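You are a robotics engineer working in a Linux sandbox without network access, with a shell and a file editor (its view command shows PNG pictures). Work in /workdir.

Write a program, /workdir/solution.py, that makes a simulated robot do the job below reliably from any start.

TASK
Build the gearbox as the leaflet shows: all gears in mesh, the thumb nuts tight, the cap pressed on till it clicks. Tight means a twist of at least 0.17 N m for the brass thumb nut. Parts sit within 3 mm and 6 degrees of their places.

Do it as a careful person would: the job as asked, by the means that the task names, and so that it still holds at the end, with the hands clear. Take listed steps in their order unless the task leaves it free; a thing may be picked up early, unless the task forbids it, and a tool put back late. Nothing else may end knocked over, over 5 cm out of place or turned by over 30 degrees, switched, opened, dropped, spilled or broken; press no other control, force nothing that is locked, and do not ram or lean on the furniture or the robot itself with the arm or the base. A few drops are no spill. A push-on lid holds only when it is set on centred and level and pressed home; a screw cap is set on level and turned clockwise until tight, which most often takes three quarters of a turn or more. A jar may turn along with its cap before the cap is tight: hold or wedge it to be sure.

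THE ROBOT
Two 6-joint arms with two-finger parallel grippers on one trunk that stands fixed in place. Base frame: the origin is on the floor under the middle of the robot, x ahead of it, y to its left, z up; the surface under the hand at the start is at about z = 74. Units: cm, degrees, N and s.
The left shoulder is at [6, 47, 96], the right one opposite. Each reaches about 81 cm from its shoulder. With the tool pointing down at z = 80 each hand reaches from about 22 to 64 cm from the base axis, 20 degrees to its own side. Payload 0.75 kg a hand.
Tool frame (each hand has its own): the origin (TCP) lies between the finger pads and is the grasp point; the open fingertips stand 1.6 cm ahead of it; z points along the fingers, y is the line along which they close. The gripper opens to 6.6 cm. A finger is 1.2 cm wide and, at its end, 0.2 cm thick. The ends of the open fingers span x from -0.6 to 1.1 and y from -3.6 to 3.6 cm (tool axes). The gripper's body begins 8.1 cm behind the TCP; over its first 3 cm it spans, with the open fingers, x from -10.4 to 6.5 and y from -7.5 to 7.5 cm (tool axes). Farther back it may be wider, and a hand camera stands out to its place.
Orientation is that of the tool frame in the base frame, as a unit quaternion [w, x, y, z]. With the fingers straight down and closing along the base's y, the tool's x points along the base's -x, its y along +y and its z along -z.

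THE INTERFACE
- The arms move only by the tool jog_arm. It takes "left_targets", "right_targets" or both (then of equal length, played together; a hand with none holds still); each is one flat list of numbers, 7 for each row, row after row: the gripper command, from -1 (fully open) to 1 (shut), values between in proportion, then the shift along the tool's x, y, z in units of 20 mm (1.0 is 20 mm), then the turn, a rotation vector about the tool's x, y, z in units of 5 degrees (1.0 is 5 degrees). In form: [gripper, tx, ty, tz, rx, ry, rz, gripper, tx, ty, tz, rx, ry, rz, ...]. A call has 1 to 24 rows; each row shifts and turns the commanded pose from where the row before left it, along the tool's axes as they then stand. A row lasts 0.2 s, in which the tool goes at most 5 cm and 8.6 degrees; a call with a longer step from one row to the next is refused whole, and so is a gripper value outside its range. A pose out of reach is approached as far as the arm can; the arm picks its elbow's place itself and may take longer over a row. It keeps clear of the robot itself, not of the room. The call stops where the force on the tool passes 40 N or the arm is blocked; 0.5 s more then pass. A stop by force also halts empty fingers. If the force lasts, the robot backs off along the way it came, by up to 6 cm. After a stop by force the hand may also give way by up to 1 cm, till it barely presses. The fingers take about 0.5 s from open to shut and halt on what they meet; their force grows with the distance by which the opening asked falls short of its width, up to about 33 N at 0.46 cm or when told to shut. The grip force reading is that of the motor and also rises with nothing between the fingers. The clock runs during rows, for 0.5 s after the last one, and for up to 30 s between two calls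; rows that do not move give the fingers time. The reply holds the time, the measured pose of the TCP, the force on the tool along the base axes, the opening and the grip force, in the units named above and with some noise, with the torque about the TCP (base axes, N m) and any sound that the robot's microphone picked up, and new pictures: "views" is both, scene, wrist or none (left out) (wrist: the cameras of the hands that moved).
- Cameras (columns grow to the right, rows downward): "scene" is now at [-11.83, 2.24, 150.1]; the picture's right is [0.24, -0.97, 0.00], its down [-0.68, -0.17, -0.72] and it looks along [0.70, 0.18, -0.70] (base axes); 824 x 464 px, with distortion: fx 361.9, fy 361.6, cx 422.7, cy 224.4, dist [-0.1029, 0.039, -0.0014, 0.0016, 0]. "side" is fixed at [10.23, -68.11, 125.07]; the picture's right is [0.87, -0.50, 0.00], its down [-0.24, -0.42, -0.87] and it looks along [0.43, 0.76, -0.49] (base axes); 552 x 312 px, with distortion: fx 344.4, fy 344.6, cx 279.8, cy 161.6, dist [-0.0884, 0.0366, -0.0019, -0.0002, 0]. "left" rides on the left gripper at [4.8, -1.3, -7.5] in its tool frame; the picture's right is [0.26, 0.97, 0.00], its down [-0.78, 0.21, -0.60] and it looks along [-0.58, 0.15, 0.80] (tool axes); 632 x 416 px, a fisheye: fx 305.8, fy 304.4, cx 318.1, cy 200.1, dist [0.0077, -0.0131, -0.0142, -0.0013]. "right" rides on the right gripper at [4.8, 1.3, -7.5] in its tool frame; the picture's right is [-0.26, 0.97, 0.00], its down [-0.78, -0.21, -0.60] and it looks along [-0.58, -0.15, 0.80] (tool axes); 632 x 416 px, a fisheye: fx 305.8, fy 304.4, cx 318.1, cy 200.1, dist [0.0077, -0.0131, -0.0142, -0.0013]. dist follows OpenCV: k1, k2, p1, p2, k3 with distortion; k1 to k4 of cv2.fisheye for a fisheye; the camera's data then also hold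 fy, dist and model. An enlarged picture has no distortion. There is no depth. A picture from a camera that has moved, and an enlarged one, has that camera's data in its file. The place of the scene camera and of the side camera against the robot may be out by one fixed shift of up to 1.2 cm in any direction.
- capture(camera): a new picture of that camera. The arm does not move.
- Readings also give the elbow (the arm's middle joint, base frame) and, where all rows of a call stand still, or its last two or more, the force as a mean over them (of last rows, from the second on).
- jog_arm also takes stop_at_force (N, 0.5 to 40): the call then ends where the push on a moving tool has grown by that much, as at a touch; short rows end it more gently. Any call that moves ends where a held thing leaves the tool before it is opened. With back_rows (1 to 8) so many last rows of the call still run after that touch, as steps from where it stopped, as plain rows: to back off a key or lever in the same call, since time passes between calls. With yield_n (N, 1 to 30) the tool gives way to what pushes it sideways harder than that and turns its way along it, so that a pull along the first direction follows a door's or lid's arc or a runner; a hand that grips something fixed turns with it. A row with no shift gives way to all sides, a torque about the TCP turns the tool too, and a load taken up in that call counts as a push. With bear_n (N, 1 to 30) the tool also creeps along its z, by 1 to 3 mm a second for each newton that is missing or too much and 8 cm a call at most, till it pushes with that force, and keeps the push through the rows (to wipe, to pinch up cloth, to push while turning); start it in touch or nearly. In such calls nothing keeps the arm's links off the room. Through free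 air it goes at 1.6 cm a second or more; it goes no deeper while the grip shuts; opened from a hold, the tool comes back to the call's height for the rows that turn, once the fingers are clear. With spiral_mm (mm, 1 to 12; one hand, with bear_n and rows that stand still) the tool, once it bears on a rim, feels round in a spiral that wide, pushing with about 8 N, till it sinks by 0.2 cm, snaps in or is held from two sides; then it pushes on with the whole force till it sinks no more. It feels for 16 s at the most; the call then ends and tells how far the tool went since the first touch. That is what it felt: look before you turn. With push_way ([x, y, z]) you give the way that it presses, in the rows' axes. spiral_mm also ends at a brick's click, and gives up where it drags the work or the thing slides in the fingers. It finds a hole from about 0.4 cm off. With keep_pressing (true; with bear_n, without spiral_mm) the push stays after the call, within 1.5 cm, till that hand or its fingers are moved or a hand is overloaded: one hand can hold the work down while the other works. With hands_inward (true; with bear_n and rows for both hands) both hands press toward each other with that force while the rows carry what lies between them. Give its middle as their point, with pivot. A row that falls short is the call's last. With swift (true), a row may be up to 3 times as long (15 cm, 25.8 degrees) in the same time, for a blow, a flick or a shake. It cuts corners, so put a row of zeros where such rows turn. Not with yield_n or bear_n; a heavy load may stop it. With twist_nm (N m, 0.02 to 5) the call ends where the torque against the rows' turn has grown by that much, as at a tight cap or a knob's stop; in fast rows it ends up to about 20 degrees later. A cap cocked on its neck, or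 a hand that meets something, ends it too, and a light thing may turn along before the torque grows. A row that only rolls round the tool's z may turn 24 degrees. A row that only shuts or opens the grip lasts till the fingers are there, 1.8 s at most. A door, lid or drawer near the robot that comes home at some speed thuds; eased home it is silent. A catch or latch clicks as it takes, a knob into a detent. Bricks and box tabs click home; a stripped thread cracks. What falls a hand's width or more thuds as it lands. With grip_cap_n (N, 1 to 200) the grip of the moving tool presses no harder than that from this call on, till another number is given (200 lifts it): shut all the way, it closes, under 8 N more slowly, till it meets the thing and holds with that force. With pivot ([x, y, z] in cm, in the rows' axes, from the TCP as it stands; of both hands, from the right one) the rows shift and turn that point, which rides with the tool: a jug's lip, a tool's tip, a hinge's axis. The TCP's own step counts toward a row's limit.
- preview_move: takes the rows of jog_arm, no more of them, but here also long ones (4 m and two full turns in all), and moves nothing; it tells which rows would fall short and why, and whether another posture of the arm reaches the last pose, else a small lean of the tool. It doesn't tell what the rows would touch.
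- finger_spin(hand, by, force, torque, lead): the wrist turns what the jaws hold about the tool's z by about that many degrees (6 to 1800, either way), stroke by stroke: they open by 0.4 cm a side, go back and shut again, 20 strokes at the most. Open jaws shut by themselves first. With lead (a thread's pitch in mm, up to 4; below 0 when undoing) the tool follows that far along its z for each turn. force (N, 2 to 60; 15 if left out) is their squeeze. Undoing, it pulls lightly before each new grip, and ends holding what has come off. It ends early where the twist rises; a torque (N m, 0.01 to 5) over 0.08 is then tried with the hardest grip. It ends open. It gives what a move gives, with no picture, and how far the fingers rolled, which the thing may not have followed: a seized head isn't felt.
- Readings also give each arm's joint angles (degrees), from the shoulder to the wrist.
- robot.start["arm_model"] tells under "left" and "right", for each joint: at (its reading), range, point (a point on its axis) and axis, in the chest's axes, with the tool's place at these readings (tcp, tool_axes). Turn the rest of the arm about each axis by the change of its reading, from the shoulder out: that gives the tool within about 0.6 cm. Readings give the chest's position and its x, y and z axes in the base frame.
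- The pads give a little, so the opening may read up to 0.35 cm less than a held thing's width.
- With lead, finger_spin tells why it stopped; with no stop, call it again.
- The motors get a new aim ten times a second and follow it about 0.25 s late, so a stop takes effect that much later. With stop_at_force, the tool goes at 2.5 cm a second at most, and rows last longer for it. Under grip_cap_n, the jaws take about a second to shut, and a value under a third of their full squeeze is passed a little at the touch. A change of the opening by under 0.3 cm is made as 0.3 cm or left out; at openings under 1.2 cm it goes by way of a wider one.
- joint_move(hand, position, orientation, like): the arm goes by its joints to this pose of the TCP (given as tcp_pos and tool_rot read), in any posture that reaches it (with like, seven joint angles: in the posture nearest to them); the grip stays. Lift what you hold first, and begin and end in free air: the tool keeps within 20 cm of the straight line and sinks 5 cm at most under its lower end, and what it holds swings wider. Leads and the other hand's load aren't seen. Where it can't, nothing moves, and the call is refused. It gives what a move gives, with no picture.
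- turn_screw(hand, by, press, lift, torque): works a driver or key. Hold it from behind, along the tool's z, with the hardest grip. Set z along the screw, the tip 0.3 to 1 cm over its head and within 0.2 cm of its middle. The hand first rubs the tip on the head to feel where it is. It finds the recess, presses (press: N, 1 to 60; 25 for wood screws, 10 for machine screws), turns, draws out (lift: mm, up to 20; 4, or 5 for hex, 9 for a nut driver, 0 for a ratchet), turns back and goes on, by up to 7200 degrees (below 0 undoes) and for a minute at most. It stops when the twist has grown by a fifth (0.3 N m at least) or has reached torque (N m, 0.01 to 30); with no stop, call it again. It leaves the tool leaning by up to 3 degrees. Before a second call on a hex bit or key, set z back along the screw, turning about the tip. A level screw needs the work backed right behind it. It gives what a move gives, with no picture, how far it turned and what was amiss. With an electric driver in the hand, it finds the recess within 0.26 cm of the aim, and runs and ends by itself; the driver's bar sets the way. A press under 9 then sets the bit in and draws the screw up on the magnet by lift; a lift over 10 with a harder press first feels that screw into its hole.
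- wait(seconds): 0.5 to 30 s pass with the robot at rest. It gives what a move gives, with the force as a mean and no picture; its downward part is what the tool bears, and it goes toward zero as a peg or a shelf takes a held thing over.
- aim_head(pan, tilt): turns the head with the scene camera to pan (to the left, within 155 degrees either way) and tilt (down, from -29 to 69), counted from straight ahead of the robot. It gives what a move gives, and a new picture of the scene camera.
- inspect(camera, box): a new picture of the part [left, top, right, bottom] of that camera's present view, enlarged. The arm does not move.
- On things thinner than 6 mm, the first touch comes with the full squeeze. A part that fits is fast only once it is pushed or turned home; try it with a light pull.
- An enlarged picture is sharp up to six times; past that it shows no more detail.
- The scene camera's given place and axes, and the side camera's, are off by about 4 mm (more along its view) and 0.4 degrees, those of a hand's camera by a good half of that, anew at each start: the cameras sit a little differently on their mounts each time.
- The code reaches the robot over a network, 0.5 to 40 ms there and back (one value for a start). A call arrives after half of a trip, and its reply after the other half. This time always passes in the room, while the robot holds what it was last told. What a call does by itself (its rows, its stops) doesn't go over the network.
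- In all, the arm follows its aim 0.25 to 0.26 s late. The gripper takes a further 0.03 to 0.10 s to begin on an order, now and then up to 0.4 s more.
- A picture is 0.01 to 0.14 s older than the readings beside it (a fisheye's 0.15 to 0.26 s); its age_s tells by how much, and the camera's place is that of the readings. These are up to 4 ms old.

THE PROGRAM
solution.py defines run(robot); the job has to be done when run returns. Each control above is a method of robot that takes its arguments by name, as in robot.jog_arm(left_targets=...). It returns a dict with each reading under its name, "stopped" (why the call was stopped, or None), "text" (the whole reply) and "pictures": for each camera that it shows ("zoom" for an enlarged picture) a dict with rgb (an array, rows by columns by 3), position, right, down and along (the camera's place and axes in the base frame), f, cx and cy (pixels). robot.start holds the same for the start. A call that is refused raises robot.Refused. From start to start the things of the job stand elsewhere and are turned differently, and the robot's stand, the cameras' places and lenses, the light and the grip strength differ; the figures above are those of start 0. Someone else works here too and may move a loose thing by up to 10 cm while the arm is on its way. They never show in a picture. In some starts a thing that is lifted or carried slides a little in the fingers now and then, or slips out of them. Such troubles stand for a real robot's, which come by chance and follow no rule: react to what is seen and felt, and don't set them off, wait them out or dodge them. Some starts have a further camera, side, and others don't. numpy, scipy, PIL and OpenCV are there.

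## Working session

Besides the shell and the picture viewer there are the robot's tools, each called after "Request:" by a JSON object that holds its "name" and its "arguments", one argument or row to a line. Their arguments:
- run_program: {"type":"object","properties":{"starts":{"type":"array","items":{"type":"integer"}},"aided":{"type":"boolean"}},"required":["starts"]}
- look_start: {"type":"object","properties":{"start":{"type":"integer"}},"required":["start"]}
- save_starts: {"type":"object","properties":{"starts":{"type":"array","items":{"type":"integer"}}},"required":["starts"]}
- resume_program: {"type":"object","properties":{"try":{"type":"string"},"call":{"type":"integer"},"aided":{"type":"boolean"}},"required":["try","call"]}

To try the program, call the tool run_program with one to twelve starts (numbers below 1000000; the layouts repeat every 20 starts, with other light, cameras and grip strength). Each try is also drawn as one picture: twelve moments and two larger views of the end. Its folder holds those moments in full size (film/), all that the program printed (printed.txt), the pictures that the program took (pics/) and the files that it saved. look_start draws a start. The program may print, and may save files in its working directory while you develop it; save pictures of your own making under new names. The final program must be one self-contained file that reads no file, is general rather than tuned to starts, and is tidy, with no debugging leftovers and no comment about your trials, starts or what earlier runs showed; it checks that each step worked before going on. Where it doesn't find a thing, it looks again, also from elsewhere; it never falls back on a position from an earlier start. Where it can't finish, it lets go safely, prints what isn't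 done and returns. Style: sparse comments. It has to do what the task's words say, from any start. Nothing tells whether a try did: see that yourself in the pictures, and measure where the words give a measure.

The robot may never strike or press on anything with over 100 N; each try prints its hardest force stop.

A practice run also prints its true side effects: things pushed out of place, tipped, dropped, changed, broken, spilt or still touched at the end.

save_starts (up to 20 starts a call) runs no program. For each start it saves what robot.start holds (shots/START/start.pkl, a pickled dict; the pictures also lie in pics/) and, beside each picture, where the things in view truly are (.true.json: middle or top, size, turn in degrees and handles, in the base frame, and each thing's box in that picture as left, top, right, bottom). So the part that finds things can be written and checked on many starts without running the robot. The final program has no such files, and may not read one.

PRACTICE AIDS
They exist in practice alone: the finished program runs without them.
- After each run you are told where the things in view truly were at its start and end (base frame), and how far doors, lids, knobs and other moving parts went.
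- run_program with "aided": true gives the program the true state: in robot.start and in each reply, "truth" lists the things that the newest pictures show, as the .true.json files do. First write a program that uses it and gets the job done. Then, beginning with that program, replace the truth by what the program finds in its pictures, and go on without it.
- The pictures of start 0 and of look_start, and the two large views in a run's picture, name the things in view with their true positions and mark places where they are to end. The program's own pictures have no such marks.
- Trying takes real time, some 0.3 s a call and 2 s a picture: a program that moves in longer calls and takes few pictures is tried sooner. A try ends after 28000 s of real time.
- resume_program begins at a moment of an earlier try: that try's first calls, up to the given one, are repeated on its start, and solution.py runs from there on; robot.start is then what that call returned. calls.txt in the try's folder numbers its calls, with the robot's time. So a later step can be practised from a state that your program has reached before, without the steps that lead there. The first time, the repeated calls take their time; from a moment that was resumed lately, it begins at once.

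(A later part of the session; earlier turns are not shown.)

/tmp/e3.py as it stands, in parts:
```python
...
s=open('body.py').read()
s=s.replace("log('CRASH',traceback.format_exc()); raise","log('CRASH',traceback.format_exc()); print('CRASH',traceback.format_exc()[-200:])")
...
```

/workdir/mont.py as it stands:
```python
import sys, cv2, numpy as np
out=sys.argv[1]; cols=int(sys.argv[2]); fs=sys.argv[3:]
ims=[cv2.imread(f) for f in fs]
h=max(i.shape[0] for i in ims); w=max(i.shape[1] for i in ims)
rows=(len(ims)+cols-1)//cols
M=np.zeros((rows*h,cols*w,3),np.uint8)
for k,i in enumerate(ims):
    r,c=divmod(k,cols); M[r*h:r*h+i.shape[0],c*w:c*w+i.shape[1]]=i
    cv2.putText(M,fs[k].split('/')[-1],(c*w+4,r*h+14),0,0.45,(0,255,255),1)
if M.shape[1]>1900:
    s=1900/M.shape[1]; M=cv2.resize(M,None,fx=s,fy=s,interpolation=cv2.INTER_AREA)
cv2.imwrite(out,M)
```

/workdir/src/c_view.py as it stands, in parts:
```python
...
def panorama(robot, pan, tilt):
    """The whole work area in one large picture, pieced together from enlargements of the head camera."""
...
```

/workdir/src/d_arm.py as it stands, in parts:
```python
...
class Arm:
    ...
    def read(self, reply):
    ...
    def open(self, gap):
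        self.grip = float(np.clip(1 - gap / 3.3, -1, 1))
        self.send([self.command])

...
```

Request:
{"name": "run_program", "arguments": {
  "starts": [212,213,214,215,216,217,218,219,220,221,222,223]
}}

```text
start 212: the program ran to its end; ended at 1466 s after 1117 calls; force stops 0; side effects: none; picture: runs/057_start212/film.png
truly, at the start (base frame, cm): gearbox base middle [52.6, -5.2, 76.9], turned -88.0 degrees; skate bearing middle [31.8, -13.0, 75.5], turned -97.0 degrees; skate bearing middle [31.1, -18.3, 75.5], turned -97.0 degrees; skate bearing middle [30.4, -23.7, 75.5], turned -97.0 degrees; skate bearing middle [29.8, -29.0, 75.5], turned -97.0 degrees; ring gear middle [52.7, 22.8, 74.6], turned -93.0 degrees; planet gear middle [50.0, 9.2, 75.1], turned -9.0 degrees; planet gear middle [32.4, 18.9, 75.1], turned 119.0 degrees; planet gear middle [36.5, -4.6, 75.1], turned 85.0 degrees; sun gear middle [40.6, 13.0, 77.6], turned -125.0 degrees; three-armed cover middle [54.2, -28.0, 75.1], turned -3.0 degrees; hand crank middle [32.2, 5.3, 75.7], turned 131.0 degrees; brass thumb nut middle [38.1, -23.7, 74.8], turned -113.0 degrees; brass thumb nut middle [37.7, -12.1, 74.8], turned -122.0 degrees; brass thumb nut middle [44.8, -18.3, 74.8], turned 104.0 degrees; shaft cap middle [42.7, 19.5, 74.7], turned 14.0 degrees
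truly, at the end (base frame, cm): gearbox base middle [34.6, 0.4, 76.9], turned -102.0 degrees; skate bearing middle [37.9, -1.7, 75.7], turned -74.0 degrees; skate bearing middle [31.9, -3.6, 75.6], turned -29.0 degrees; skate bearing middle [33.2, 2.5, 75.7], turned -89.0 degrees; skate bearing middle [34.3, -0.9, 75.7], turned -85.0 degrees; ring gear middle [34.4, -1.0, 75.8], turned -172.0 degrees; planet gear middle [32.0, -3.6, 76.4], turned -27.0 degrees; planet gear middle [33.2, 2.4, 76.5], turned 152.0 degrees; planet gear middle [37.9, -1.7, 76.5], turned 92.0 degrees; sun gear middle [34.4, -0.9, 78.9], turned -130.0 degrees; three-armed cover middle [35.3, 0.1, 77.6], turned 138.0 degrees; hand crank middle [33.6, 1.3, 82.3], turned 110.0 degrees; brass thumb nut middle [37.2, 2.2, 79.5], turned -130.0 degrees; brass thumb nut middle [35.6, -4.9, 79.5], turned -106.0 degrees; brass thumb nut middle [30.2, -0.1, 79.5], turned 77.0 degrees; shaft cap middle [34.4, -0.9, 82.4], turned -9.0 degrees
setback: the ring is not where it was
nut tightened to 0.27 N m
nut tightened to 0.28 N m
nut tightened to 0.27 N m
the gearbox is built

start 213: the program ran to its end; ended at 1487 s after 1174 calls; force stops 0; side effects: none; picture: runs/057_start213/film.png
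truly, at the start (base frame, cm): gearbox base middle [53.1, 8.0, 76.9], turned -81.0 degrees; skate bearing middle [29.3, -3.8, 75.5], turned -90.0 degrees; skate bearing middle [29.3, -9.2, 75.5], turned -90.0 degrees; skate bearing middle [29.2, -14.6, 75.5], turned -90.0 degrees; skate bearing middle [29.2, -20.0, 75.5], turned -90.0 degrees; ring gear middle [52.8, 25.9, 74.6], turned -89.0 degrees; planet gear middle [31.8, 31.2, 75.1], turned -86.0 degrees; planet gear middle [54.9, 37.2, 75.1], turned -22.0 degrees; planet gear middle [32.5, 23.3, 75.1], turned 107.0 degrees; sun gear middle [42.2, 28.9, 77.6], turned -82.0 degrees; three-armed cover middle [55.0, -12.1, 75.1], turned 10.0 degrees; hand crank middle [33.5, 13.7, 75.7], turned -73.0 degrees; brass thumb nut middle [36.5, -1.6, 74.8], turned -99.0 degrees; brass thumb nut middle [44.4, -20.5, 74.8], turned -172.0 degrees; brass thumb nut middle [37.3, -7.9, 74.8], turned 51.0 degrees; shaft cap middle [39.4, 12.0, 74.7], turned -112.0 degrees
truly, at the end (base frame, cm): gearbox base middle [38.6, 1.2, 76.9], turned -81.0 degrees; skate bearing middle [37.5, -3.5, 75.7], turned -126.0 degrees; skate bearing middle [36.5, 2.6, 75.7], turned -96.0 degrees; skate bearing middle [42.3, 0.4, 75.7], turned -96.0 degrees; skate bearing middle [38.8, -0.1, 75.7], turned -52.0 degrees; ring gear middle [38.8, -0.2, 75.8], turned -172.0 degrees; planet gear middle [42.3, 0.4, 76.5], turned -160.0 degrees; planet gear middle [37.5, -3.5, 76.5], turned -68.0 degrees; planet gear middle [36.5, 2.6, 76.5], turned 83.0 degrees; sun gear middle [38.9, -0.2, 78.9], turned -109.0 degrees; three-armed cover middle [39.6, -1.1, 77.6], turned 39.0 degrees; hand crank middle [40.5, -2.0, 82.3], turned -49.0 degrees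; brass thumb nut middle [41.4, -3.4, 79.5], turned -177.0 degrees; brass thumb nut middle [40.3, 3.8, 79.5], turned -168.0 degrees; brass thumb nut middle [34.7, -0.8, 79.5], turned 43.0 degrees; shaft cap middle [39.0, -0.2, 82.4], turned -115.0 degrees
setback: stopped in row 7 (right hand): the held thing left the tool; the commanded pose is now the measured one
nut tightened to 0.26 N m
nut tightened to 0.26 N m
nut tightened to 0.28 N m
the gearbox is built

start 214: the program ran to its end; ended at 1685 s after 1344 calls; force stops 0; side effects: none; picture: runs/057_start214/film.png
truly, at the start (base frame, cm): gearbox base middle [50.5, 2.4, 76.9], turned -90.0 degrees; skate bearing middle [32.0, -7.9, 75.5], turned -90.0 degrees; skate bearing middle [32.0, -13.3, 75.5], turned -90.0 degrees; skate bearing middle [32.0, -18.7, 75.5], turned -90.0 degrees; skate bearing middle [32.0, -24.1, 75.5], turned -90.0 degrees; ring gear middle [52.4, 27.5, 74.6], turned -177.0 degrees; planet gear middle [33.6, 28.9, 75.1], turned 14.0 degrees; planet gear middle [40.2, 23.1, 75.1], turned 101.0 degrees; planet gear middle [39.2, -11.5, 75.1], turned -134.0 degrees; sun gear middle [38.9, 14.1, 77.6], turned 106.0 degrees; three-armed cover middle [52.3, -20.4, 75.1], turned 135.0 degrees; hand crank middle [33.2, 5.4, 75.7], turned 41.0 degrees; brass thumb nut middle [30.2, -3.6, 74.8], turned -178.0 degrees; brass thumb nut middle [59.6, -9.5, 74.8], turned 89.0 degrees; brass thumb nut middle [40.6, -22.1, 74.8], turned -74.0 degrees; shaft cap middle [36.9, -5.0, 74.7], turned 92.0 degrees
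truly, at the end (base frame, cm): gearbox base middle [36.0, 5.8, 76.9], turned -65.0 degrees; skate bearing middle [39.9, 6.0, 75.6], turned -65.0 degrees; skate bearing middle [36.3, 0.9, 75.7], turned -124.0 degrees; skate bearing middle [33.7, 6.6, 75.7], turned -105.0 degrees; skate bearing middle [36.6, 4.5, 75.7], turned -135.0 degrees; ring gear middle [36.7, 4.4, 75.8], turned 118.0 degrees; planet gear middle [33.7, 6.5, 76.5], turned -40.0 degrees; planet gear middle [39.9, 6.0, 76.4], turned 78.0 degrees; planet gear middle [36.4, 0.9, 76.5], turned -99.0 degrees; sun gear middle [36.6, 4.5, 78.9], turned 76.0 degrees; three-armed cover middle [36.8, 5.8, 77.6], turned 175.0 degrees; hand crank middle [38.4, 3.0, 82.3], turned -43.0 degrees; brass thumb nut middle [32.8, 2.7, 79.5], turned 143.0 degrees; brass thumb nut middle [37.0, 8.7, 79.5], turned 124.0 degrees; brass thumb nut middle [40.1, 2.1, 79.5], turned 1.0 degrees; shaft cap middle [36.7, 4.5, 82.4], turned 37.0 degrees
setback: stopped in row 7 (left hand): the held thing left the tool; the commanded pose is now the measured one
setback: stopped in row 11 (left hand): the held thing left the tool; the commanded pose is now the measured one
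nut tightened to 0.26 N m
setback: stopped in row 1 (right hand): the held thing left the tool; the commanded pose is now the measured one
setback: the arm fell short
setback: the fingers lost the nut
nut tightened to 0.22 N m
nut tightened to 0.25 N m
the gearbox is built

start 215: the program ran to its end; ended at 1485 s after 1143 calls; force stops 0; side effects: none; picture: runs/057_start215/film.png
truly, at the start (base frame, cm): gearbox base middle [53.2, -7.3, 76.9], turned -82.0 degrees; skate bearing middle [38.4, -21.1, 75.5], turned -117.0 degrees; skate bearing middle [35.9, -25.9, 75.5], turned -117.0 degrees; skate bearing middle [33.5, -30.7, 75.5], turned -117.0 degrees; skate bearing middle [31.0, -35.5, 75.5], turned -117.0 degrees; ring gear middle [51.3, 10.9, 74.6], turned -92.0 degrees; planet gear middle [38.5, -11.9, 75.1], turned 73.0 degrees; planet gear middle [30.5, 3.0, 75.1], turned 102.0 degrees; planet gear middle [32.1, 12.4, 75.1], turned 84.0 degrees; sun gear middle [39.2, 6.7, 77.6], turned 31.0 degrees; three-armed cover middle [52.9, -24.8, 75.1], turned 5.0 degrees; hand crank middle [55.7, 22.4, 75.7], turned 10.0 degrees; brass thumb nut middle [35.3, -2.9, 74.8], turned 33.0 degrees; brass thumb nut middle [31.2, -8.1, 74.8], turned 69.0 degrees; brass thumb nut middle [48.4, -38.2, 74.8], turned -1.0 degrees; shaft cap middle [32.3, -16.2, 74.7], turned 4.0 degrees
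truly, at the end (base frame, cm): gearbox base middle [34.0, -0.6, 76.9], turned -83.0 degrees; skate bearing middle [32.0, 0.9, 75.8], turned -112.0 degrees; skate bearing middle [32.8, -5.3, 75.7], turned -155.0 degrees; skate bearing middle [37.8, -1.6, 75.7], turned -80.0 degrees; skate bearing middle [34.2, -2.0, 75.6], turned -72.0 degrees; ring gear middle [34.2, -2.1, 75.8], turned -173.0 degrees; planet gear middle [37.8, -1.6, 76.5], turned 110.0 degrees; planet gear middle [32.8, -5.3, 76.5], turned 51.0 degrees; planet gear middle [32.0, 0.9, 76.6], turned 22.0 degrees; sun gear middle [34.2, -2.0, 78.9], turned 8.0 degrees; three-armed cover middle [35.0, -3.0, 77.6], turned 36.0 degrees; hand crank middle [35.6, -3.8, 82.3], turned -52.0 degrees; brass thumb nut middle [30.0, -2.5, 79.5], turned -10.0 degrees; brass thumb nut middle [36.7, -5.4, 79.5], turned 103.0 degrees; brass thumb nut middle [35.8, 1.9, 79.5], turned 31.0 degrees; shaft cap middle [34.2, -2.0, 82.4], turned 10.0 degrees
setback: the fingers lost the nut
nut tightened to 0.23 N m
nut tightened to 0.28 N m
nut tightened to 0.28 N m
the gearbox is built

start 216: the program ran to its end; ended at 767 s after 761 calls; force stops 0; side effects: none; picture: runs/057_start216/film.png
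truly, at the start (base frame, cm): gearbox base middle [53.6, 2.3, 76.9], turned -92.0 degrees; skate bearing middle [30.8, -4.2, 75.5], turned -80.0 degrees; skate bearing middle [31.7, -9.5, 75.5], turned -80.0 degrees; skate bearing middle [32.6, -14.8, 75.5], turned -80.0 degrees; skate bearing middle [33.6, -20.1, 75.5], turned -80.0 degrees; ring gear middle [51.0, 21.0, 74.6], turned -90.0 degrees; planet gear middle [29.9, 26.2, 75.1], turned -91.0 degrees; planet gear middle [41.3, -0.1, 75.1], turned -160.0 degrees; planet gear middle [32.6, 8.9, 75.1], turned 114.0 degrees; sun gear middle [50.7, 33.4, 77.6], turned -167.0 degrees; three-armed cover middle [54.2, -22.7, 75.1], turned 28.0 degrees; hand crank middle [40.0, 10.7, 75.7], turned -105.0 degrees; brass thumb nut middle [59.0, -9.9, 74.8], turned -13.0 degrees; brass thumb nut middle [54.7, -11.7, 74.8], turned 83.0 degrees; brass thumb nut middle [40.0, -20.9, 74.8], turned 18.0 degrees; shaft cap middle [41.4, -10.3, 74.7], turned -51.0 degrees
truly, at the end (base frame, cm): gearbox base middle [40.6, 1.2, 76.9], turned -96.0 degrees; skate bearing middle [38.4, -3.1, 75.7], turned -115.0 degrees; skate bearing middle [40.4, -0.2, 75.7], turned -69.0 degrees; skate bearing middle [39.0, 3.1, 75.8], turned -54.0 degrees; skate bearing middle [44.0, -0.5, 75.7], turned -9.0 degrees; ring gear middle [51.0, 21.0, 74.6], turned -90.0 degrees; planet gear middle [29.9, 26.2, 75.1], turned -91.0 degrees; planet gear middle [47.9, -14.1, 75.1], turned -175.0 degrees; planet gear middle [42.0, 32.9, 75.1], turned -139.0 degrees; sun gear middle [50.7, 33.4, 77.6], turned -167.0 degrees; three-armed cover middle [57.0, -21.6, 75.1], turned 28.0 degrees; hand crank middle [31.1, 16.7, 75.7], turned -179.0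 degrees; brass thumb nut middle [59.0, -9.9, 74.8], turned -13.0 degrees; brass thumb nut middle [54.7, -11.7, 74.8], turned 83.0 degrees; brass thumb nut middle [40.0, -20.9, 74.8], turned 18.0 degrees; shaft cap middle [40.9, -13.0, 74.7], turned -51.0 degrees
setback: no ring is to be seen
setback: no ring is to be seen
setback: no ring is to be seen
setback: no ring is to be seen
setback: no ring is to be seen
setback: no ring is to be seen
setback: no ring is to be seen
setback: no ring is to be seen
setback: no ring is to be seen
setback: no ring is to be seen
not done (it failed again and again): ring, planet, planet, planet, sun, cover, nut, nut, nut, crank, cap

start 217: the program ran to its end; ended at 1471 s after 1154 calls; force stops 0; side effects: none; picture: runs/057_start217/film.png
truly, at the start (base frame, cm): gearbox base middle [50.5, -7.6, 76.9], turned -90.0 degrees; skate bearing middle [30.1, -19.9, 75.5], turned -88.0 degrees; skate bearing middle [30.3, -25.3, 75.5], turned -88.0 degrees; skate bearing middle [30.4, -30.7, 75.5], turned -88.0 degrees; skate bearing middle [30.6, -36.1, 75.5], turned -88.0 degrees; ring gear middle [52.4, 11.8, 74.6], turned -101.0 degrees; planet gear middle [31.7, 10.1, 75.1], turned -110.0 degrees; planet gear middle [31.1, -9.3, 75.1], turned 58.0 degrees; planet gear middle [39.9, 8.9, 75.1], turned -55.0 degrees; sun gear middle [39.8, 18.9, 77.6], turned 15.0 degrees; three-armed cover middle [55.1, -32.3, 75.1], turned 10.0 degrees; hand crank middle [38.0, -4.6, 75.7], turned -85.0 degrees; brass thumb nut middle [37.7, -17.2, 74.8], turned 82.0 degrees; brass thumb nut middle [55.6, -22.7, 74.8], turned 152.0 degrees; brass thumb nut middle [42.4, -23.8, 74.8], turned -84.0 degrees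; shaft cap middle [46.6, -22.2, 74.7], turned 60.0 degrees
truly, at the end (base frame, cm): gearbox base middle [35.8, 0.4, 76.9], turned -109.0 degrees; skate bearing middle [38.8, -2.0, 75.6], turned -78.0 degrees; skate bearing middle [32.6, -3.3, 75.7], turned -32.0 degrees; skate bearing middle [34.6, 2.6, 75.6], turned -43.0 degrees; skate bearing middle [35.3, -0.9, 75.7], turned 45.0 degrees; ring gear middle [35.3, -0.9, 75.8], turned -90.0 degrees; planet gear middle [34.6, 2.6, 76.4], turned -68.0 degrees; planet gear middle [38.8, -2.0, 76.4], turned 50.0 degrees; planet gear middle [32.7, -3.2, 76.5], turned -67.0 degrees; sun gear middle [35.4, -0.9, 78.9], turned -13.0 degrees; three-armed cover middle [35.6, -2.1, 77.6], turned 11.0 degrees; hand crank middle [33.8, -2.5, 82.3], turned -133.0 degrees; brass thumb nut middle [36.2, -5.0, 79.5], turned 91.0 degrees; brass thumb nut middle [38.5, 1.9, 79.5], turned 174.0 degrees; brass thumb nut middle [31.4, 0.5, 79.5], turned -149.0 degrees; shaft cap middle [35.4, -0.9, 82.4], turned 137.0 degrees
nut tightened to 0.27 N m
nut tightened to 0.27 N m
nut tightened to 0.29 N m
the gearbox is built

start 218: the program ran to its end; ended at 1650 s after 1386 calls; force stops 1, the hardest at 40 N; side effects: none; picture: runs/057_start218/film.png
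truly, at the start (base frame, cm): gearbox base middle [52.2, 0.9, 76.9], turned -2.0 degrees; skate bearing middle [29.5, -2.2, 75.5], turned -82.0 degrees; skate bearing middle [30.2, -7.6, 75.5], turned -82.0 degrees; skate bearing middle [31.0, -12.9, 75.5], turned -82.0 degrees; skate bearing middle [31.7, -18.3, 75.5], turned -82.0 degrees; ring gear middle [52.0, 28.5, 74.6], turned -139.0 degrees; planet gear middle [36.6, 28.9, 75.1], turned 101.0 degrees; planet gear middle [32.8, 20.1, 75.1], turned -177.0 degrees; planet gear middle [32.6, 6.9, 75.1], turned 53.0 degrees; sun gear middle [39.2, 22.0, 77.6], turned -90.0 degrees; three-armed cover middle [52.3, -20.6, 75.1], turned -68.0 degrees; hand crank middle [39.7, 12.6, 75.7], turned -80.0 degrees; brass thumb nut middle [49.7, -9.7, 74.8], turned 4.0 degrees; brass thumb nut middle [40.1, -18.6, 74.8], turned -74.0 degrees; brass thumb nut middle [38.0, -23.9, 74.8], turned -95.0 degrees; shaft cap middle [38.5, 4.8, 74.7], turned -5.0 degrees
truly, at the end (base frame, cm): gearbox base middle [39.9, 2.0, 76.9], turned 12.0 degrees; skate bearing middle [40.5, 5.8, 75.7], turned 44.0 degrees; skate bearing middle [38.6, -0.1, 75.7], turned -78.0 degrees; skate bearing middle [44.7, 1.2, 75.7], turned -111.0 degrees; skate bearing middle [41.3, 2.3, 75.7], turned -85.0 degrees; ring gear middle [41.3, 2.3, 75.8], turned -128.0 degrees; planet gear middle [44.7, 1.1, 76.5], turned 118.0 degrees; planet gear middle [38.6, -0.1, 76.5], turned 149.0 degrees; planet gear middle [40.6, 5.9, 76.5], turned 90.0 degrees; sun gear middle [41.3, 2.3, 78.9], turned -111.0 degrees; three-armed cover middle [41.6, 1.0, 77.6], turned 12.0 degrees; hand crank middle [42.8, 0.4, 82.3], turned -51.0 degrees; brass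 thumb nut middle [42.2, -1.8, 79.5], turned 0.0 degrees; brass thumb nut middle [37.3, 3.6, 79.5], turned -65.0 degrees; brass thumb nut middle [44.4, 5.1, 79.5], turned 46.0 degrees; shaft cap middle [41.4, 2.2, 82.4], turned -11.0 degrees
setback: stopped in row 1 (left hand): the force on the tool passed its limit at 40 N (the readings are from after the stop); the commanded pose is now the measured one
setback: stopped in row 10 (left hand): the held thing left the tool; the commanded pose is now the measured one
nut tightened to 0.26 N m
nut tightened to 0.33 N m
nut tightened to 0.27 N m
setback: the crank has turned in the fingers
setback: the arm fell short
the gearbox is built

start 219: the program ran to its end; ended at 1521 s after 1239 calls; force stops 0; side effects: none; picture: runs/057_start219/film.png
truly, at the start (base frame, cm): gearbox base middle [55.5, -2.6, 76.9], turned -90.0 degrees; skate bearing middle [42.5, -13.8, 75.5], turned -87.0 degrees; skate bearing middle [42.8, -19.2, 75.5], turned -87.0 degrees; skate bearing middle [43.2, -24.6, 75.5], turned -87.0 degrees; skate bearing middle [43.5, -29.9, 75.5], turned -87.0 degrees; ring gear middle [56.5, 16.6, 74.6], turned -160.0 degrees; planet gear middle [40.3, 22.4, 75.1], turned 110.0 degrees; planet gear middle [39.7, -7.1, 75.1], turned 94.0 degrees; planet gear middle [37.3, 5.5, 75.1], turned -68.0 degrees; sun gear middle [39.0, -1.2, 77.6], turned 175.0 degrees; three-armed cover middle [55.0, -27.6, 75.1], turned 33.0 degrees; hand crank middle [43.2, 8.7, 75.7], turned -87.0 degrees; brass thumb nut middle [64.5, -15.1, 74.8], turned 28.0 degrees; brass thumb nut middle [53.4, -16.7, 74.8], turned -26.0 degrees; brass thumb nut middle [58.8, -16.4, 74.8], turned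 -12.0 degrees; shaft cap middle [37.7, 14.5, 74.7], turned -130.0 degrees
truly, at the end (base frame, cm): gearbox base middle [41.1, 2.9, 76.9], turned -108.0 degrees; skate bearing middle [38.1, -0.9, 75.7], turned -14.0 degrees; skate bearing middle [44.2, 0.5, 75.7], turned -86.0 degrees; skate bearing middle [40.0, 5.1, 75.7], turned -97.0 degrees; skate bearing middle [40.7, 1.6, 75.7], turned -42.0 degrees; ring gear middle [40.7, 1.5, 75.8], turned -165.0 degrees; planet gear middle [38.1, -0.9, 76.5], turned 95.0 degrees; planet gear middle [44.2, 0.5, 76.5], turned 125.0 degrees; planet gear middle [39.9, 5.1, 76.5], turned 6.0 degrees; sun gear middle [40.7, 1.6, 78.9], turned 156.0 degrees; three-armed cover middle [41.7, 2.4, 77.6], turned 132.0 degrees; hand crank middle [41.0, -0.7, 82.3], turned -84.0 degrees; brass thumb nut middle [43.8, 4.4, 79.5], turned 34.0 degrees; brass thumb nut middle [41.6, -2.5, 79.5], turned -27.0 degrees; brass thumb nut middle [36.7, 2.8, 79.5], turned -17.0 degrees; shaft cap middle [40.7, 1.6, 82.4], turned -142.0 degrees
setback: the planet is not where it was
nut tightened to 0.26 N m
nut tightened to 0.23 N m
nut tightened to 0.28 N m
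the gearbox is built

start 220: the program ran to its end; ended at 1517 s after 1220 calls; force stops 1, the hardest at 40 N; side effects: none; picture: runs/057_start220/film.png
truly, at the start (base frame, cm): gearbox base middle [52.5, 2.8, 76.9], turned -104.0 degrees; skate bearing middle [29.9, -6.8, 75.5], turned -71.0 degrees; skate bearing middle [31.7, -11.9, 75.5], turned -71.0 degrees; skate bearing middle [33.5, -17.0, 75.5], turned -71.0 degrees; skate bearing middle [35.3, -22.1, 75.5], turned -71.0 degrees; ring gear middle [53.2, 27.1, 74.6], turned 171.0 degrees; planet gear middle [30.5, 26.7, 75.1], turned -82.0 degrees; planet gear middle [37.0, 27.5, 75.1], turned -81.0 degrees; planet gear middle [32.6, 5.6, 75.1], turned -35.0 degrees; sun gear middle [40.6, 20.7, 77.6], turned -95.0 degrees; three-armed cover middle [50.9, -17.4, 75.1], turned 94.0 degrees; hand crank middle [31.3, 18.1, 75.7], turned 144.0 degrees; brass thumb nut middle [39.9, 11.8, 74.8], turned -129.0 degrees; brass thumb nut middle [32.6, -27.4, 74.8], turned -22.0 degrees; brass thumb nut middle [41.7, -15.5, 74.8], turned 31.0 degrees; shaft cap middle [47.5, -26.7, 74.7], turned -155.0 degrees
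truly, at the end (base frame, cm): gearbox base middle [36.7, 4.7, 76.9], turned -98.0 degrees; skate bearing middle [34.3, 0.4, 75.6], turned -25.0 degrees; skate bearing middle [40.1, 2.8, 75.6], turned -80.0 degrees; skate bearing middle [35.2, 6.6, 75.6], turned -80.0 degrees; skate bearing middle [36.5, 3.3, 75.6], turned 4.0 degrees; ring gear middle [36.5, 3.2, 75.8], turned 63.0 degrees; planet gear middle [40.1, 2.8, 76.4], turned -112.0 degrees; planet gear middle [35.2, 6.6, 76.4], turned -50.0 degrees; planet gear middle [34.4, 0.5, 76.4], turned -51.0 degrees; sun gear middle [36.5, 3.3, 78.9], turned -100.0 degrees; three-armed cover middle [37.4, 4.4, 77.6], turned 142.0 degrees; hand crank middle [34.7, 4.8, 82.3], turned 140.0 degrees; brass thumb nut middle [39.1, 6.6, 79.5], turned 161.0 degrees; brass thumb nut middle [32.4, 3.9, 79.5], turned -78.0 degrees; brass thumb nut middle [38.1, -0.6, 79.5], turned 36.0 degrees; shaft cap middle [36.4, 3.4, 82.4], turned -120.0 degrees
nut tightened to 0.26 N m
nut tightened to 0.27 N m
setback: the nut is not tight
nut tightened to 0.33 N m
the gearbox is built

start 221: the program ran to its end; ended at 880 s after 825 calls; force stops 0; side effects: none; picture: runs/057_start221/film.png
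truly, at the start (base frame, cm): gearbox base middle [52.4, -5.0, 76.9], turned -83.0 degrees; skate bearing middle [35.1, -16.4, 75.5], turned -96.0 degrees; skate bearing middle [34.6, -21.8, 75.5], turned -96.0 degrees; skate bearing middle [34.1, -27.2, 75.5], turned -96.0 degrees; skate bearing middle [33.5, -32.6, 75.5], turned -96.0 degrees; ring gear middle [51.8, 16.7, 74.6], turned -106.0 degrees; planet gear middle [31.8, 1.3, 75.1], turned -70.0 degrees; planet gear middle [30.3, -6.3, 75.1], turned -10.0 degrees; planet gear middle [37.6, -7.2, 75.1], turned 24.0 degrees; sun gear middle [37.8, 18.5, 77.6], turned -90.0 degrees; three-armed cover middle [52.2, -29.7, 75.1], turned -89.0 degrees; hand crank middle [38.4, 3.8, 75.7], turned -103.0 degrees; brass thumb nut middle [44.0, -19.8, 74.8], turned -115.0 degrees; brass thumb nut middle [42.4, -36.7, 74.8], turned 113.0 degrees; brass thumb nut middle [42.8, -31.9, 74.8], turned -18.0 degrees; shaft cap middle [36.1, 11.0, 74.7], turned 23.0 degrees
truly, at the end (base frame, cm): gearbox base middle [34.9, -0.1, 76.9], turned -107.0 degrees; skate bearing middle [37.9, -2.5, 75.7], turned -65.0 degrees; skate bearing middle [31.9, -3.9, 75.7], turned -58.0 degrees; skate bearing middle [34.5, -1.4, 75.7], turned -88.0 degrees; skate bearing middle [33.7, 2.1, 75.7], turned -78.0 degrees; ring gear middle [34.5, -1.5, 75.8], turned -107.0 degrees; planet gear middle [38.0, -2.5, 76.5], turned -64.0 degrees; planet gear middle [41.1, -25.3, 76.1], turned -48.0 degrees; planet gear middle [31.8, -3.9, 76.5], turned 89.0 degrees; sun gear middle [37.8, 18.5, 77.6], turned -90.0 degrees; three-armed cover middle [52.2, -29.7, 75.1], turned -89.0 degrees; hand crank middle [43.5, 10.4, 75.7], turned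 -42.0 degrees; brass thumb nut middle [43.0, -25.3, 74.8], turned -115.0 degrees; brass thumb nut middle [42.4, -36.7, 74.8], turned 113.0 degrees; brass thumb nut middle [42.8, -31.9, 74.8], turned -18.0 degrees; shaft cap middle [36.1, 11.0, 74.7], turned 23.0 degrees
setback: stopped in row 19 (right hand): the held thing left the tool; the commanded pose is now the measured one
setback: no planet is to be seen
setback: no planet is to be seen
setback: no planet is to be seen
setback: no planet is to be seen
setback: no planet is to be seen
setback: no planet is to be seen
setback: no planet is to be seen
setback: no planet is to be seen
setback: no planet is to be seen
setback: no planet is to be seen
not done (it failed again and again): planet, sun, cover, nut, nut, nut, crank, cap

start 222: the program ran to its end; ended at 1625 s after 1324 calls; force stops 0; side effects: none; picture: runs/057_start222/film.png
truly, at the start (base frame, cm): gearbox base middle [50.5, 3.9, 76.9], turned -90.0 degrees; skate bearing middle [29.7, -7.0, 75.5], turned -91.0 degrees; skate bearing middle [29.7, -12.4, 75.5], turned -91.0 degrees; skate bearing middle [29.6, -17.8, 75.5], turned -91.0 degrees; skate bearing middle [29.5, -23.2, 75.5], turned -91.0 degrees; ring gear middle [52.6, 22.8, 74.6], turned -77.0 degrees; planet gear middle [35.9, 27.5, 75.1], turned -89.0 degrees; planet gear middle [31.9, 13.0, 75.1], turned -108.0 degrees; planet gear middle [37.6, 5.2, 75.1], turned -151.0 degrees; sun gear middle [39.5, 20.3, 77.6], turned -107.0 degrees; three-armed cover middle [49.5, -16.6, 75.1], turned 175.0 degrees; hand crank middle [38.8, -3.1, 75.7], turned -74.0 degrees; brass thumb nut middle [39.7, -11.6, 74.8], turned -21.0 degrees; brass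 thumb nut middle [60.7, -23.6, 74.8], turned 109.0 degrees; brass thumb nut middle [38.2, -23.0, 74.8], turned -137.0 degrees; shaft cap middle [61.5, -15.1, 74.7], turned 53.0 degrees
truly, at the end (base frame, cm): gearbox base middle [39.4, 1.2, 76.9], turned -88.0 degrees; skate bearing middle [37.7, -3.4, 75.7], turned -134.0 degrees; skate bearing middle [37.5, 2.8, 75.7], turned -103.0 degrees; skate bearing middle [43.0, -0.1, 75.7], turned -44.0 degrees; skate bearing middle [39.4, -0.2, 75.7], turned -148.0 degrees; ring gear middle [39.4, -0.3, 75.8], turned -149.0 degrees; planet gear middle [43.0, -0.2, 76.5], turned -76.0 degrees; planet gear middle [37.5, 2.8, 76.5], turned -134.0 degrees; planet gear middle [37.7, -3.4, 76.5], turned 166.0 degrees; sun gear middle [39.4, -0.3, 78.9], turned -118.0 degrees; three-armed cover middle [40.0, 1.0, 77.6], turned 152.0 degrees; hand crank middle [28.2, 2.5, 75.7], turned -88.0 degrees; brass thumb nut middle [35.2, -0.4, 79.5], turned -82.0 degrees; brass thumb nut middle [41.4, 3.5, 79.5], turned 133.0 degrees; brass thumb nut middle [41.6, -3.8, 79.5], turned -117.0 degrees; shaft cap middle [61.5, -15.1, 74.7], turned 53.0 degrees
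nut tightened to 0.32 N m
nut tightened to 0.26 N m
nut tightened to 0.34 N m
setback: no crank is to be seen
setback: no crank is to be seen
setback: no crank is to be seen
setback: no crank is to be seen
setback: no crank is to be seen
setback: no crank is to be seen
setback: no crank is to be seen
setback: no crank is to be seen
setback: no crank is to be seen
setback: no crank is to be seen
not done (it failed again and again): crank, cap

start 223: the program ran to its end; ended at 1586 s after 1308 calls; force stops 0; side effects: none; picture: runs/057_start223/film.png
truly, at the start (base frame, cm): gearbox base middle [51.7, 2.3, 76.9], turned -88.0 degrees; skate bearing middle [30.5, -7.6, 75.5], turned -80.0 degrees; skate bearing middle [31.5, -12.9, 75.5], turned -80.0 degrees; skate bearing middle [32.4, -18.3, 75.5], turned -80.0 degrees; skate bearing middle [33.4, -23.6, 75.5], turned -80.0 degrees; ring gear middle [52.8, 19.9, 74.6], turned -89.0 degrees; planet gear middle [40.8, 28.3, 75.1], turned 59.0 degrees; planet gear middle [57.7, 32.7, 75.1], turned -105.0 degrees; planet gear middle [33.3, 13.9, 75.1], turned 77.0 degrees; sun gear middle [34.9, 3.2, 77.6], turned 131.0 degrees; three-armed cover middle [53.5, -17.2, 75.1], turned -81.0 degrees; hand crank middle [40.0, 12.6, 75.7], turned -95.0 degrees; brass thumb nut middle [41.1, -13.8, 74.8], turned 34.0 degrees; brass thumb nut middle [40.2, -20.8, 74.8], turned 165.0 degrees; brass thumb nut middle [36.6, -28.5, 74.8], turned -178.0 degrees; shaft cap middle [40.6, -5.5, 74.7], turned -166.0 degrees
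truly, at the end (base frame, cm): gearbox base middle [39.3, 2.3, 76.9], turned -81.0 degrees; skate bearing middle [38.2, -2.4, 75.6], turned -131.0 degrees; skate bearing middle [37.2, 3.7, 75.7], turned -82.0 degrees; skate bearing middle [43.1, 1.5, 75.7], turned -83.0 degrees; skate bearing middle [39.5, 0.9, 75.7], turned -115.0 degrees; ring gear middle [39.5, 0.9, 75.8], turned -163.0 degrees; planet gear middle [43.1, 1.5, 76.5], turned 19.0 degrees; planet gear middle [38.2, -2.5, 76.4], turned -130.0 degrees; planet gear middle [37.3, 3.7, 76.5], turned 20.0 degrees; sun gear middle [39.6, 0.9, 78.9], turned 133.0 degrees; three-armed cover middle [38.3, 0.7, 77.6], turned -81.0 degrees; hand crank middle [41.2, -0.9, 82.3], turned -47.0 degrees; brass thumb nut middle [35.4, 0.3, 79.5], turned 11.0 degrees; brass thumb nut middle [42.2, -2.3, 79.5], turned 72.0 degrees; brass thumb nut middle [41.0, 4.8, 79.5], turned -118.0 degrees; shaft cap middle [39.7, 0.8, 82.4], turned -169.0 degrees
nut tightened to 0.30 N m
nut tightened to 0.26 N m
nut tightened to 0.32 N m
the gearbox is built
```

```bash
cd /workdir && ls runs/057_start216 runs/057_start216/pics | head -60; ls runs/057_start216/pics | wc -l; tail -30 runs/057_start216/calls.txt | cut -c1-150
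```

```text
runs/057_start216:
calls.txt
film
film.png
pics
printed.txt
solution.py

runs/057_start216/pics:
000_left.json
000_left.png
000_right.json
000_right.png
000_scene.json
000_scene.png
000_side.json
000_side.png
003_scene.json
003_scene.png
004_zoom.json
004_zoom.png
005_zoom.json
005_zoom.png
006_zoom.json
006_zoom.png
007_zoom.json
007_zoom.png
008_zoom.json
008_zoom.png
009_zoom.json
009_zoom.png
013_zoom.json
013_zoom.png
017_zoom.json
017_zoom.png
020_zoom.json
020_zoom.png
024_zoom.json
024_zoom.png
027_zoom.json
027_zoom.png
032_zoom.json
032_zoom.png
036_zoom.json
036_zoom.png
039_zoom.json
039_zoom.png
043_zoom.json
043_zoom.png
046_zoom.json
046_zoom.png
049_scene.json
049_scene.png
050_zoom.json
050_zoom.png
051_zoom.json
051_zoom.png
052_zoom.json
052_zoom.png
053_zoom.json
726
732 745.0 s aim_head
733 745.0 s inspect
734 745.0 s inspect
735 745.1 s inspect
736 745.2 s inspect
737 745.2 s inspect
738 745.3 s inspect
739 750.2 s aim_head
740 750.2 s inspect
741 750.3 s inspect
742 750.3 s inspect
743 750.4 s inspect
744 750.5 s inspect
745 750.5 s inspect
746 755.7 s aim_head
747 755.7 s inspect
748 755.7 s inspect
749 755.8 s inspect
750 755.8 s inspect
751 755.9 s inspect
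752 756.0 s inspect
753 761.5 s aim_head
754 761.5 s inspect
755 761.6 s inspect
756 761.6 s inspect
757 761.6 s inspect
758 761.7 s inspect
759 761.8 s inspect
760 766.6 s joint_move
761 767.3 s joint_move
```

```bash
cd /workdir && cat t_pano.py; cat dev.py; cat t_fall.py; nproc
```

```text
from dev import *
import dev
def log(*a): print(*[round(float(x),2) if isinstance(x,(float,np.floating)) else x for x in a])
dev.log=log
for f in sys.argv[1:]:
    v,(table,truth)=loadpk(f); chart=Chart(v,table); k0=f.split('_')[-1][:-3]
    print('=====',f)
    base=[true_pose(t)[1] for t in truth if t['name']=='gearbox base'][0]
    taken=[(base[:3,3],7.5)]
    for kind,count in COUNTS.items():
        tilts=TOPPLES[kind].tilts if kind in TOPPLES and kind in(k0,'sun' if 'start105' in f and 'pano_2' in f else '') else ()
        t0=time.time(); Ts=chart.find(kind,count,1.2*(kind=='bearing'),taken,tilts)
        for T in Ts: taken.append((T[:3,3],min(SHAPES[kind].radius,2)+.5))
        if tilts or len(Ts)!=count:
            print(kind,[(Part(kind,T).middle.round(1).tolist(),round(tilt_of(T))) for T in Ts],round(time.time()-t0,1)); print('   true',[(t['centre'],t['tilt']) for t in truth if KIND.get(t['name'])==kind])
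import pickle, json, glob, sys, os, time
for f in [f[9:] for f in sorted(glob.glob('/workdir/src/*.py'))]: exec(open('/workdir/'+f).read())
np.set_printoptions(suppress=True,linewidth=200,precision=2)
def loadpic(f):
    if f.endswith('.pkl'): p=pickle.load(open(f,'rb'))[0]
    else:
        p=json.load(open(f[:-4]+'.json')); p['rgb']=cv2.imread(f)[:,:,::-1].copy()
    return View(p['rgb'],p['f'],(p['cx'],p['cy']),camera_pose(p))
def darkmask(v):
    m=np.uint8(cv2.GaussianBlur(v.rgb,(0,0),2).max(2)<48)
    m=cv2.morphologyEx(m,cv2.MORPH_OPEN,np.ones((9,9),np.uint8))
    n,l,st,_=cv2.connectedComponentsWithStats(m)
    for i in range(1,n):
        if st[i,4]>8000: v.masked|=np.uint8(l==i)
    v.masked=cv2.dilate(v.masked,np.ones((15,15),np.uint8))
def draw(v,parts,T,others=(),im=None,s=1,col=None):
    if im is None: im=cv2.resize(v.rgb[:,:,::-1],None,fx=s,fy=s,interpolation=cv2.INTER_CUBIC).copy()
    P,D=v.visible(parts,T,others)
    if len(P)==0: return im
    uv,n=v.normals(P,D,T); m,st=v.nearest_edges(uv,n,2)
    for (u,w),a,b in zip(uv,m,st):
        cv2.circle(im,(int(((u+.5)*s-.5)*16),int(((w+.5)*s-.5)*16)),16,col or ((0,255,0) if abs(a)<1 and b>.4 else (255,0,255)),-1,cv2.LINE_AA,4)
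    return im
def tile(ims,cols,out,maxw=1900):
    h=max(i.shape[0] for i in ims); w=max(i.shape[1] for i in ims); rows=(len(ims)+cols-1)//cols
    M=np.zeros((rows*h,cols*w,3),np.uint8)
    for k,i in enumerate(ims):
        r,c=divmod(k,cols); M[r*h:r*h+i.shape[0],c*w:c*w+i.shape[1]]=i
    if M.shape[1]>maxw: M=cv2.resize(M,None,fx=maxw/M.shape[1],fy=maxw/M.shape[1],interpolation=cv2.INTER_AREA)
    cv2.imwrite(out,M)
KIND={'gearbox base':'base','skate bearing':'bearing','ring gear':'ring','planet gear':'planet','sun gear':'sun','three-armed cover':'cover','hand crank':'crank','brass thumb nut':'nut','shaft cap':'cap'}
def true_pose(t):
    k=KIND[t['name']]; p=np.r_[t['centre'][:2],t['foot_top_z'][0]]
    if k=='base': p=p+1.4*heading(t['yaw'])
    if k=='crank': p=p-2.25*heading(t['yaw'])
    if k=='cover': return k,pose(p-1.3*heading(t['yaw']-90),yaw=t['yaw']-90)
    return k,pose(p,yaw=t['yaw'])
I4=np.eye(4)
def loadpk(f):
    d,T=pickle.load(open(f,'rb')); v=View(cv2.imdecode(d['rgb'],1),d['f'],d['centre'],d['T'])
    v.masked=np.unpackbits(d['masked'])[:v.masked.size].reshape(v.masked.shape); return v,T
def assembly_at(run,call):
    cps=[f for f in sorted(glob.glob(run+'/cp_*.pkl')) if int(os.path.basename(f)[3:7])<call]
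    if not cps: return alone('base'),[]
    st=pickle.load(open(cps[-1],'rb')); return alone('base')+[(SHAPES[k],T) for k,T in st['fitted']],[k for k,T in st['fitted']]
from dev import *
import re
ims=[]
for f in sys.argv[1:]:
    v,T=loadpk(f); kind=f.split('_')[-1][:-3]
    middle=v.on_level(v.size/2,75.0); middle[2]=74.1
    t0=time.time(); tilt,fit=v.locate_fallen(kind,middle,3.5,(0,)+TOPPLES[kind].tilts)
    print(f[-32:],v.fits,fit.T[:3,3],round(tilt_of(fit.T)),'axis',fit.T[:3,2],'was',T[:3,2],round(time.time()-t0,1))
    ims.append(draw(v,[(FALLEN[kind] if tilt else SHAPES[kind],I4)],fit.T))
tile(ims,3,'/tmp/m1.png')
2
```

```bash
cd /workdir && cat > pano.py <<'E'
from dev import *
class Fake:
    def __init__(s,run,call): s.run,s.call=run,call
    def pic(s,name):
        f=f'{s.run}/pics/{s.call:03d}_{name}.png'; p=json.load(open(f[:-4]+'.json')); p['rgb']=cv2.imread(f)[:,:,::-1].copy(); s.call+=1; return {'pictures':{name:p}}
    def aim_head(s,**k): return s.pic('scene')
    def inspect(s,**k): return s.pic('zoom')
def heads(run): return [int(l.split()[0]) for l in open(run+'/calls.txt') if 'aim_head' in l]
def pano(run,call): return panorama(Fake(run,call),0,0)
if __name__=='__main__':
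    run=sys.argv[1]; print(heads(run))
    for k,c in enumerate(sys.argv[2:]):
        v=pano(run,int(c)); cv2.imwrite(f'/tmp/p{k}.png',v.rgb[:,:,::-1])
E
for s in 216 221 222; do python3 pano.py runs/057_start$s; done; cat runs/057_start216/pics/003_scene.json | head -c 600; ls runs/057_start216/pics | grep scene | head -40 | tr '\n' ' '
```

```text
[3, 42, 109, 165, 190, 218, 469, 476, 483, 492, 499, 506, 513, 522, 529, 536, 543, 552, 559, 566, 573, 582, 589, 596, 603, 612, 619, 626, 633, 642, 649, 656, 663, 672, 679, 686, 693, 702, 709, 716, 723, 732, 739, 746, 753]
[3, 42, 143, 165, 194, 533, 540, 547, 556, 563, 570, 577, 586, 593, 600, 607, 616, 623, 630, 637, 646, 653, 660, 667, 676, 683, 690, 697, 706, 713, 720, 727, 736, 743, 750, 757, 766, 773, 780, 787, 796, 803, 810, 817]
[3, 42, 94, 117, 140, 978, 985, 992, 1001, 1014, 1021, 1028, 1037, 1050, 1057, 1064, 1073, 1086, 1093, 1100, 1109, 1122, 1129, 1136, 1145, 1158, 1165, 1172, 1181, 1194, 1201, 1208, 1217, 1230, 1237, 1244, 1253, 1266, 1273, 1280, 1289, 1302, 1309, 1316]
{"position": [-12.75, 0.01, 148.46], "right": [0.001, -1.0, 0.0], "down": [-0.8206, -0.0008, -0.5715], "along": [0.5715, 0.0006, -0.8206], "f": 327.6, "cx": 422.7, "cy": 224.4, "fy": 327.4, "dist": [-0.1029, 0.039, -0.0014, 0.0016, 0], "model": "radial", "age_s": 0.091}000_scene.json 000_scene.png 003_scene.json 003_scene.png 049_scene.json 049_scene.png 127_scene.json 127_scene.png 188_scene.json 188_scene.png 215_scene.json 215_scene.png 245_scene.json 245_scene.png 507_scene.json 507_scene.png 514_scene.json 514_scene.png 521_scene.json 521_scene.png 530_scene.json 530_scene.png 537_scene.json 537_scene.png 544_scene.json 544_scene.png 551_scene.json 551_scene.png 560_scene.json 560_scene.png 567_scene.json 567_scene.png 574_scene.json 574_scene.png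 581_scene.json 581_scene.png 590_scene.json 590_scene.png 597_scene.json 597_scene.png 
```

```bash
cd /workdir && python3 - <<'E'
import re
s=open('pano.py').read()
s=s.replace("def heads(run): return [int(l.split()[0]) for l in open(run+'/calls.txt') if 'aim_head' in l]","def heads(run): return sorted(int(os.path.basename(f).split('_')[0]) for f in glob.glob(run+'/pics/*_scene.png'))[1:]")
s=s.replace("pano(run,int(c))","pano(run,heads(run)[int(c)])")
open('pano.py','w').write(s)
E
python3 pano.py runs/057_start216 1 6 && python3 mont.py /tmp/a.png 1 /tmp/p0.png /tmp/p1.png;  python3 pano.py runs/057_start221 4 5 && python3 mont.py /tmp/b.png 1 /tmp/p0.png /tmp/p1.png; python3 pano.py runs/057_start222 1 5 && python3 mont.py /tmp/c.png 1 /tmp/p0.png /tmp/p1.png
```

```text
[3, 49, 127, 188, 215, 245, 507, 514, 521, 530, 537, 544, 551, 560, 567, 574, 581, 590, 597, 604, 611, 620, 627, 634, 641, 650, 657, 664, 671, 680, 687, 694, 701, 710, 717, 724, 731, 740, 747, 754, 761, 770, 777, 784, 791]
[3, 49, 165, 189, 221, 576, 583, 590, 599, 606, 613, 620, 629, 636, 643, 650, 659, 666, 673, 680, 689, 696, 703, 710, 719, 726, 733, 740, 749, 756, 763, 770, 779, 786, 793, 800, 809, 816, 823, 830, 839, 846, 853, 860]
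[3, 49, 109, 135, 161, 1035, 1042, 1049, 1058, 1071, 1078, 1085, 1094, 1107, 1114, 1121, 1130, 1143, 1150, 1157, 1166, 1179, 1186, 1193, 1202, 1215, 1222, 1229, 1238, 1251, 1258, 1265, 1274, 1287, 1294, 1301, 1310, 1323, 1330, 1337, 1346, 1359, 1366, 1373]
```

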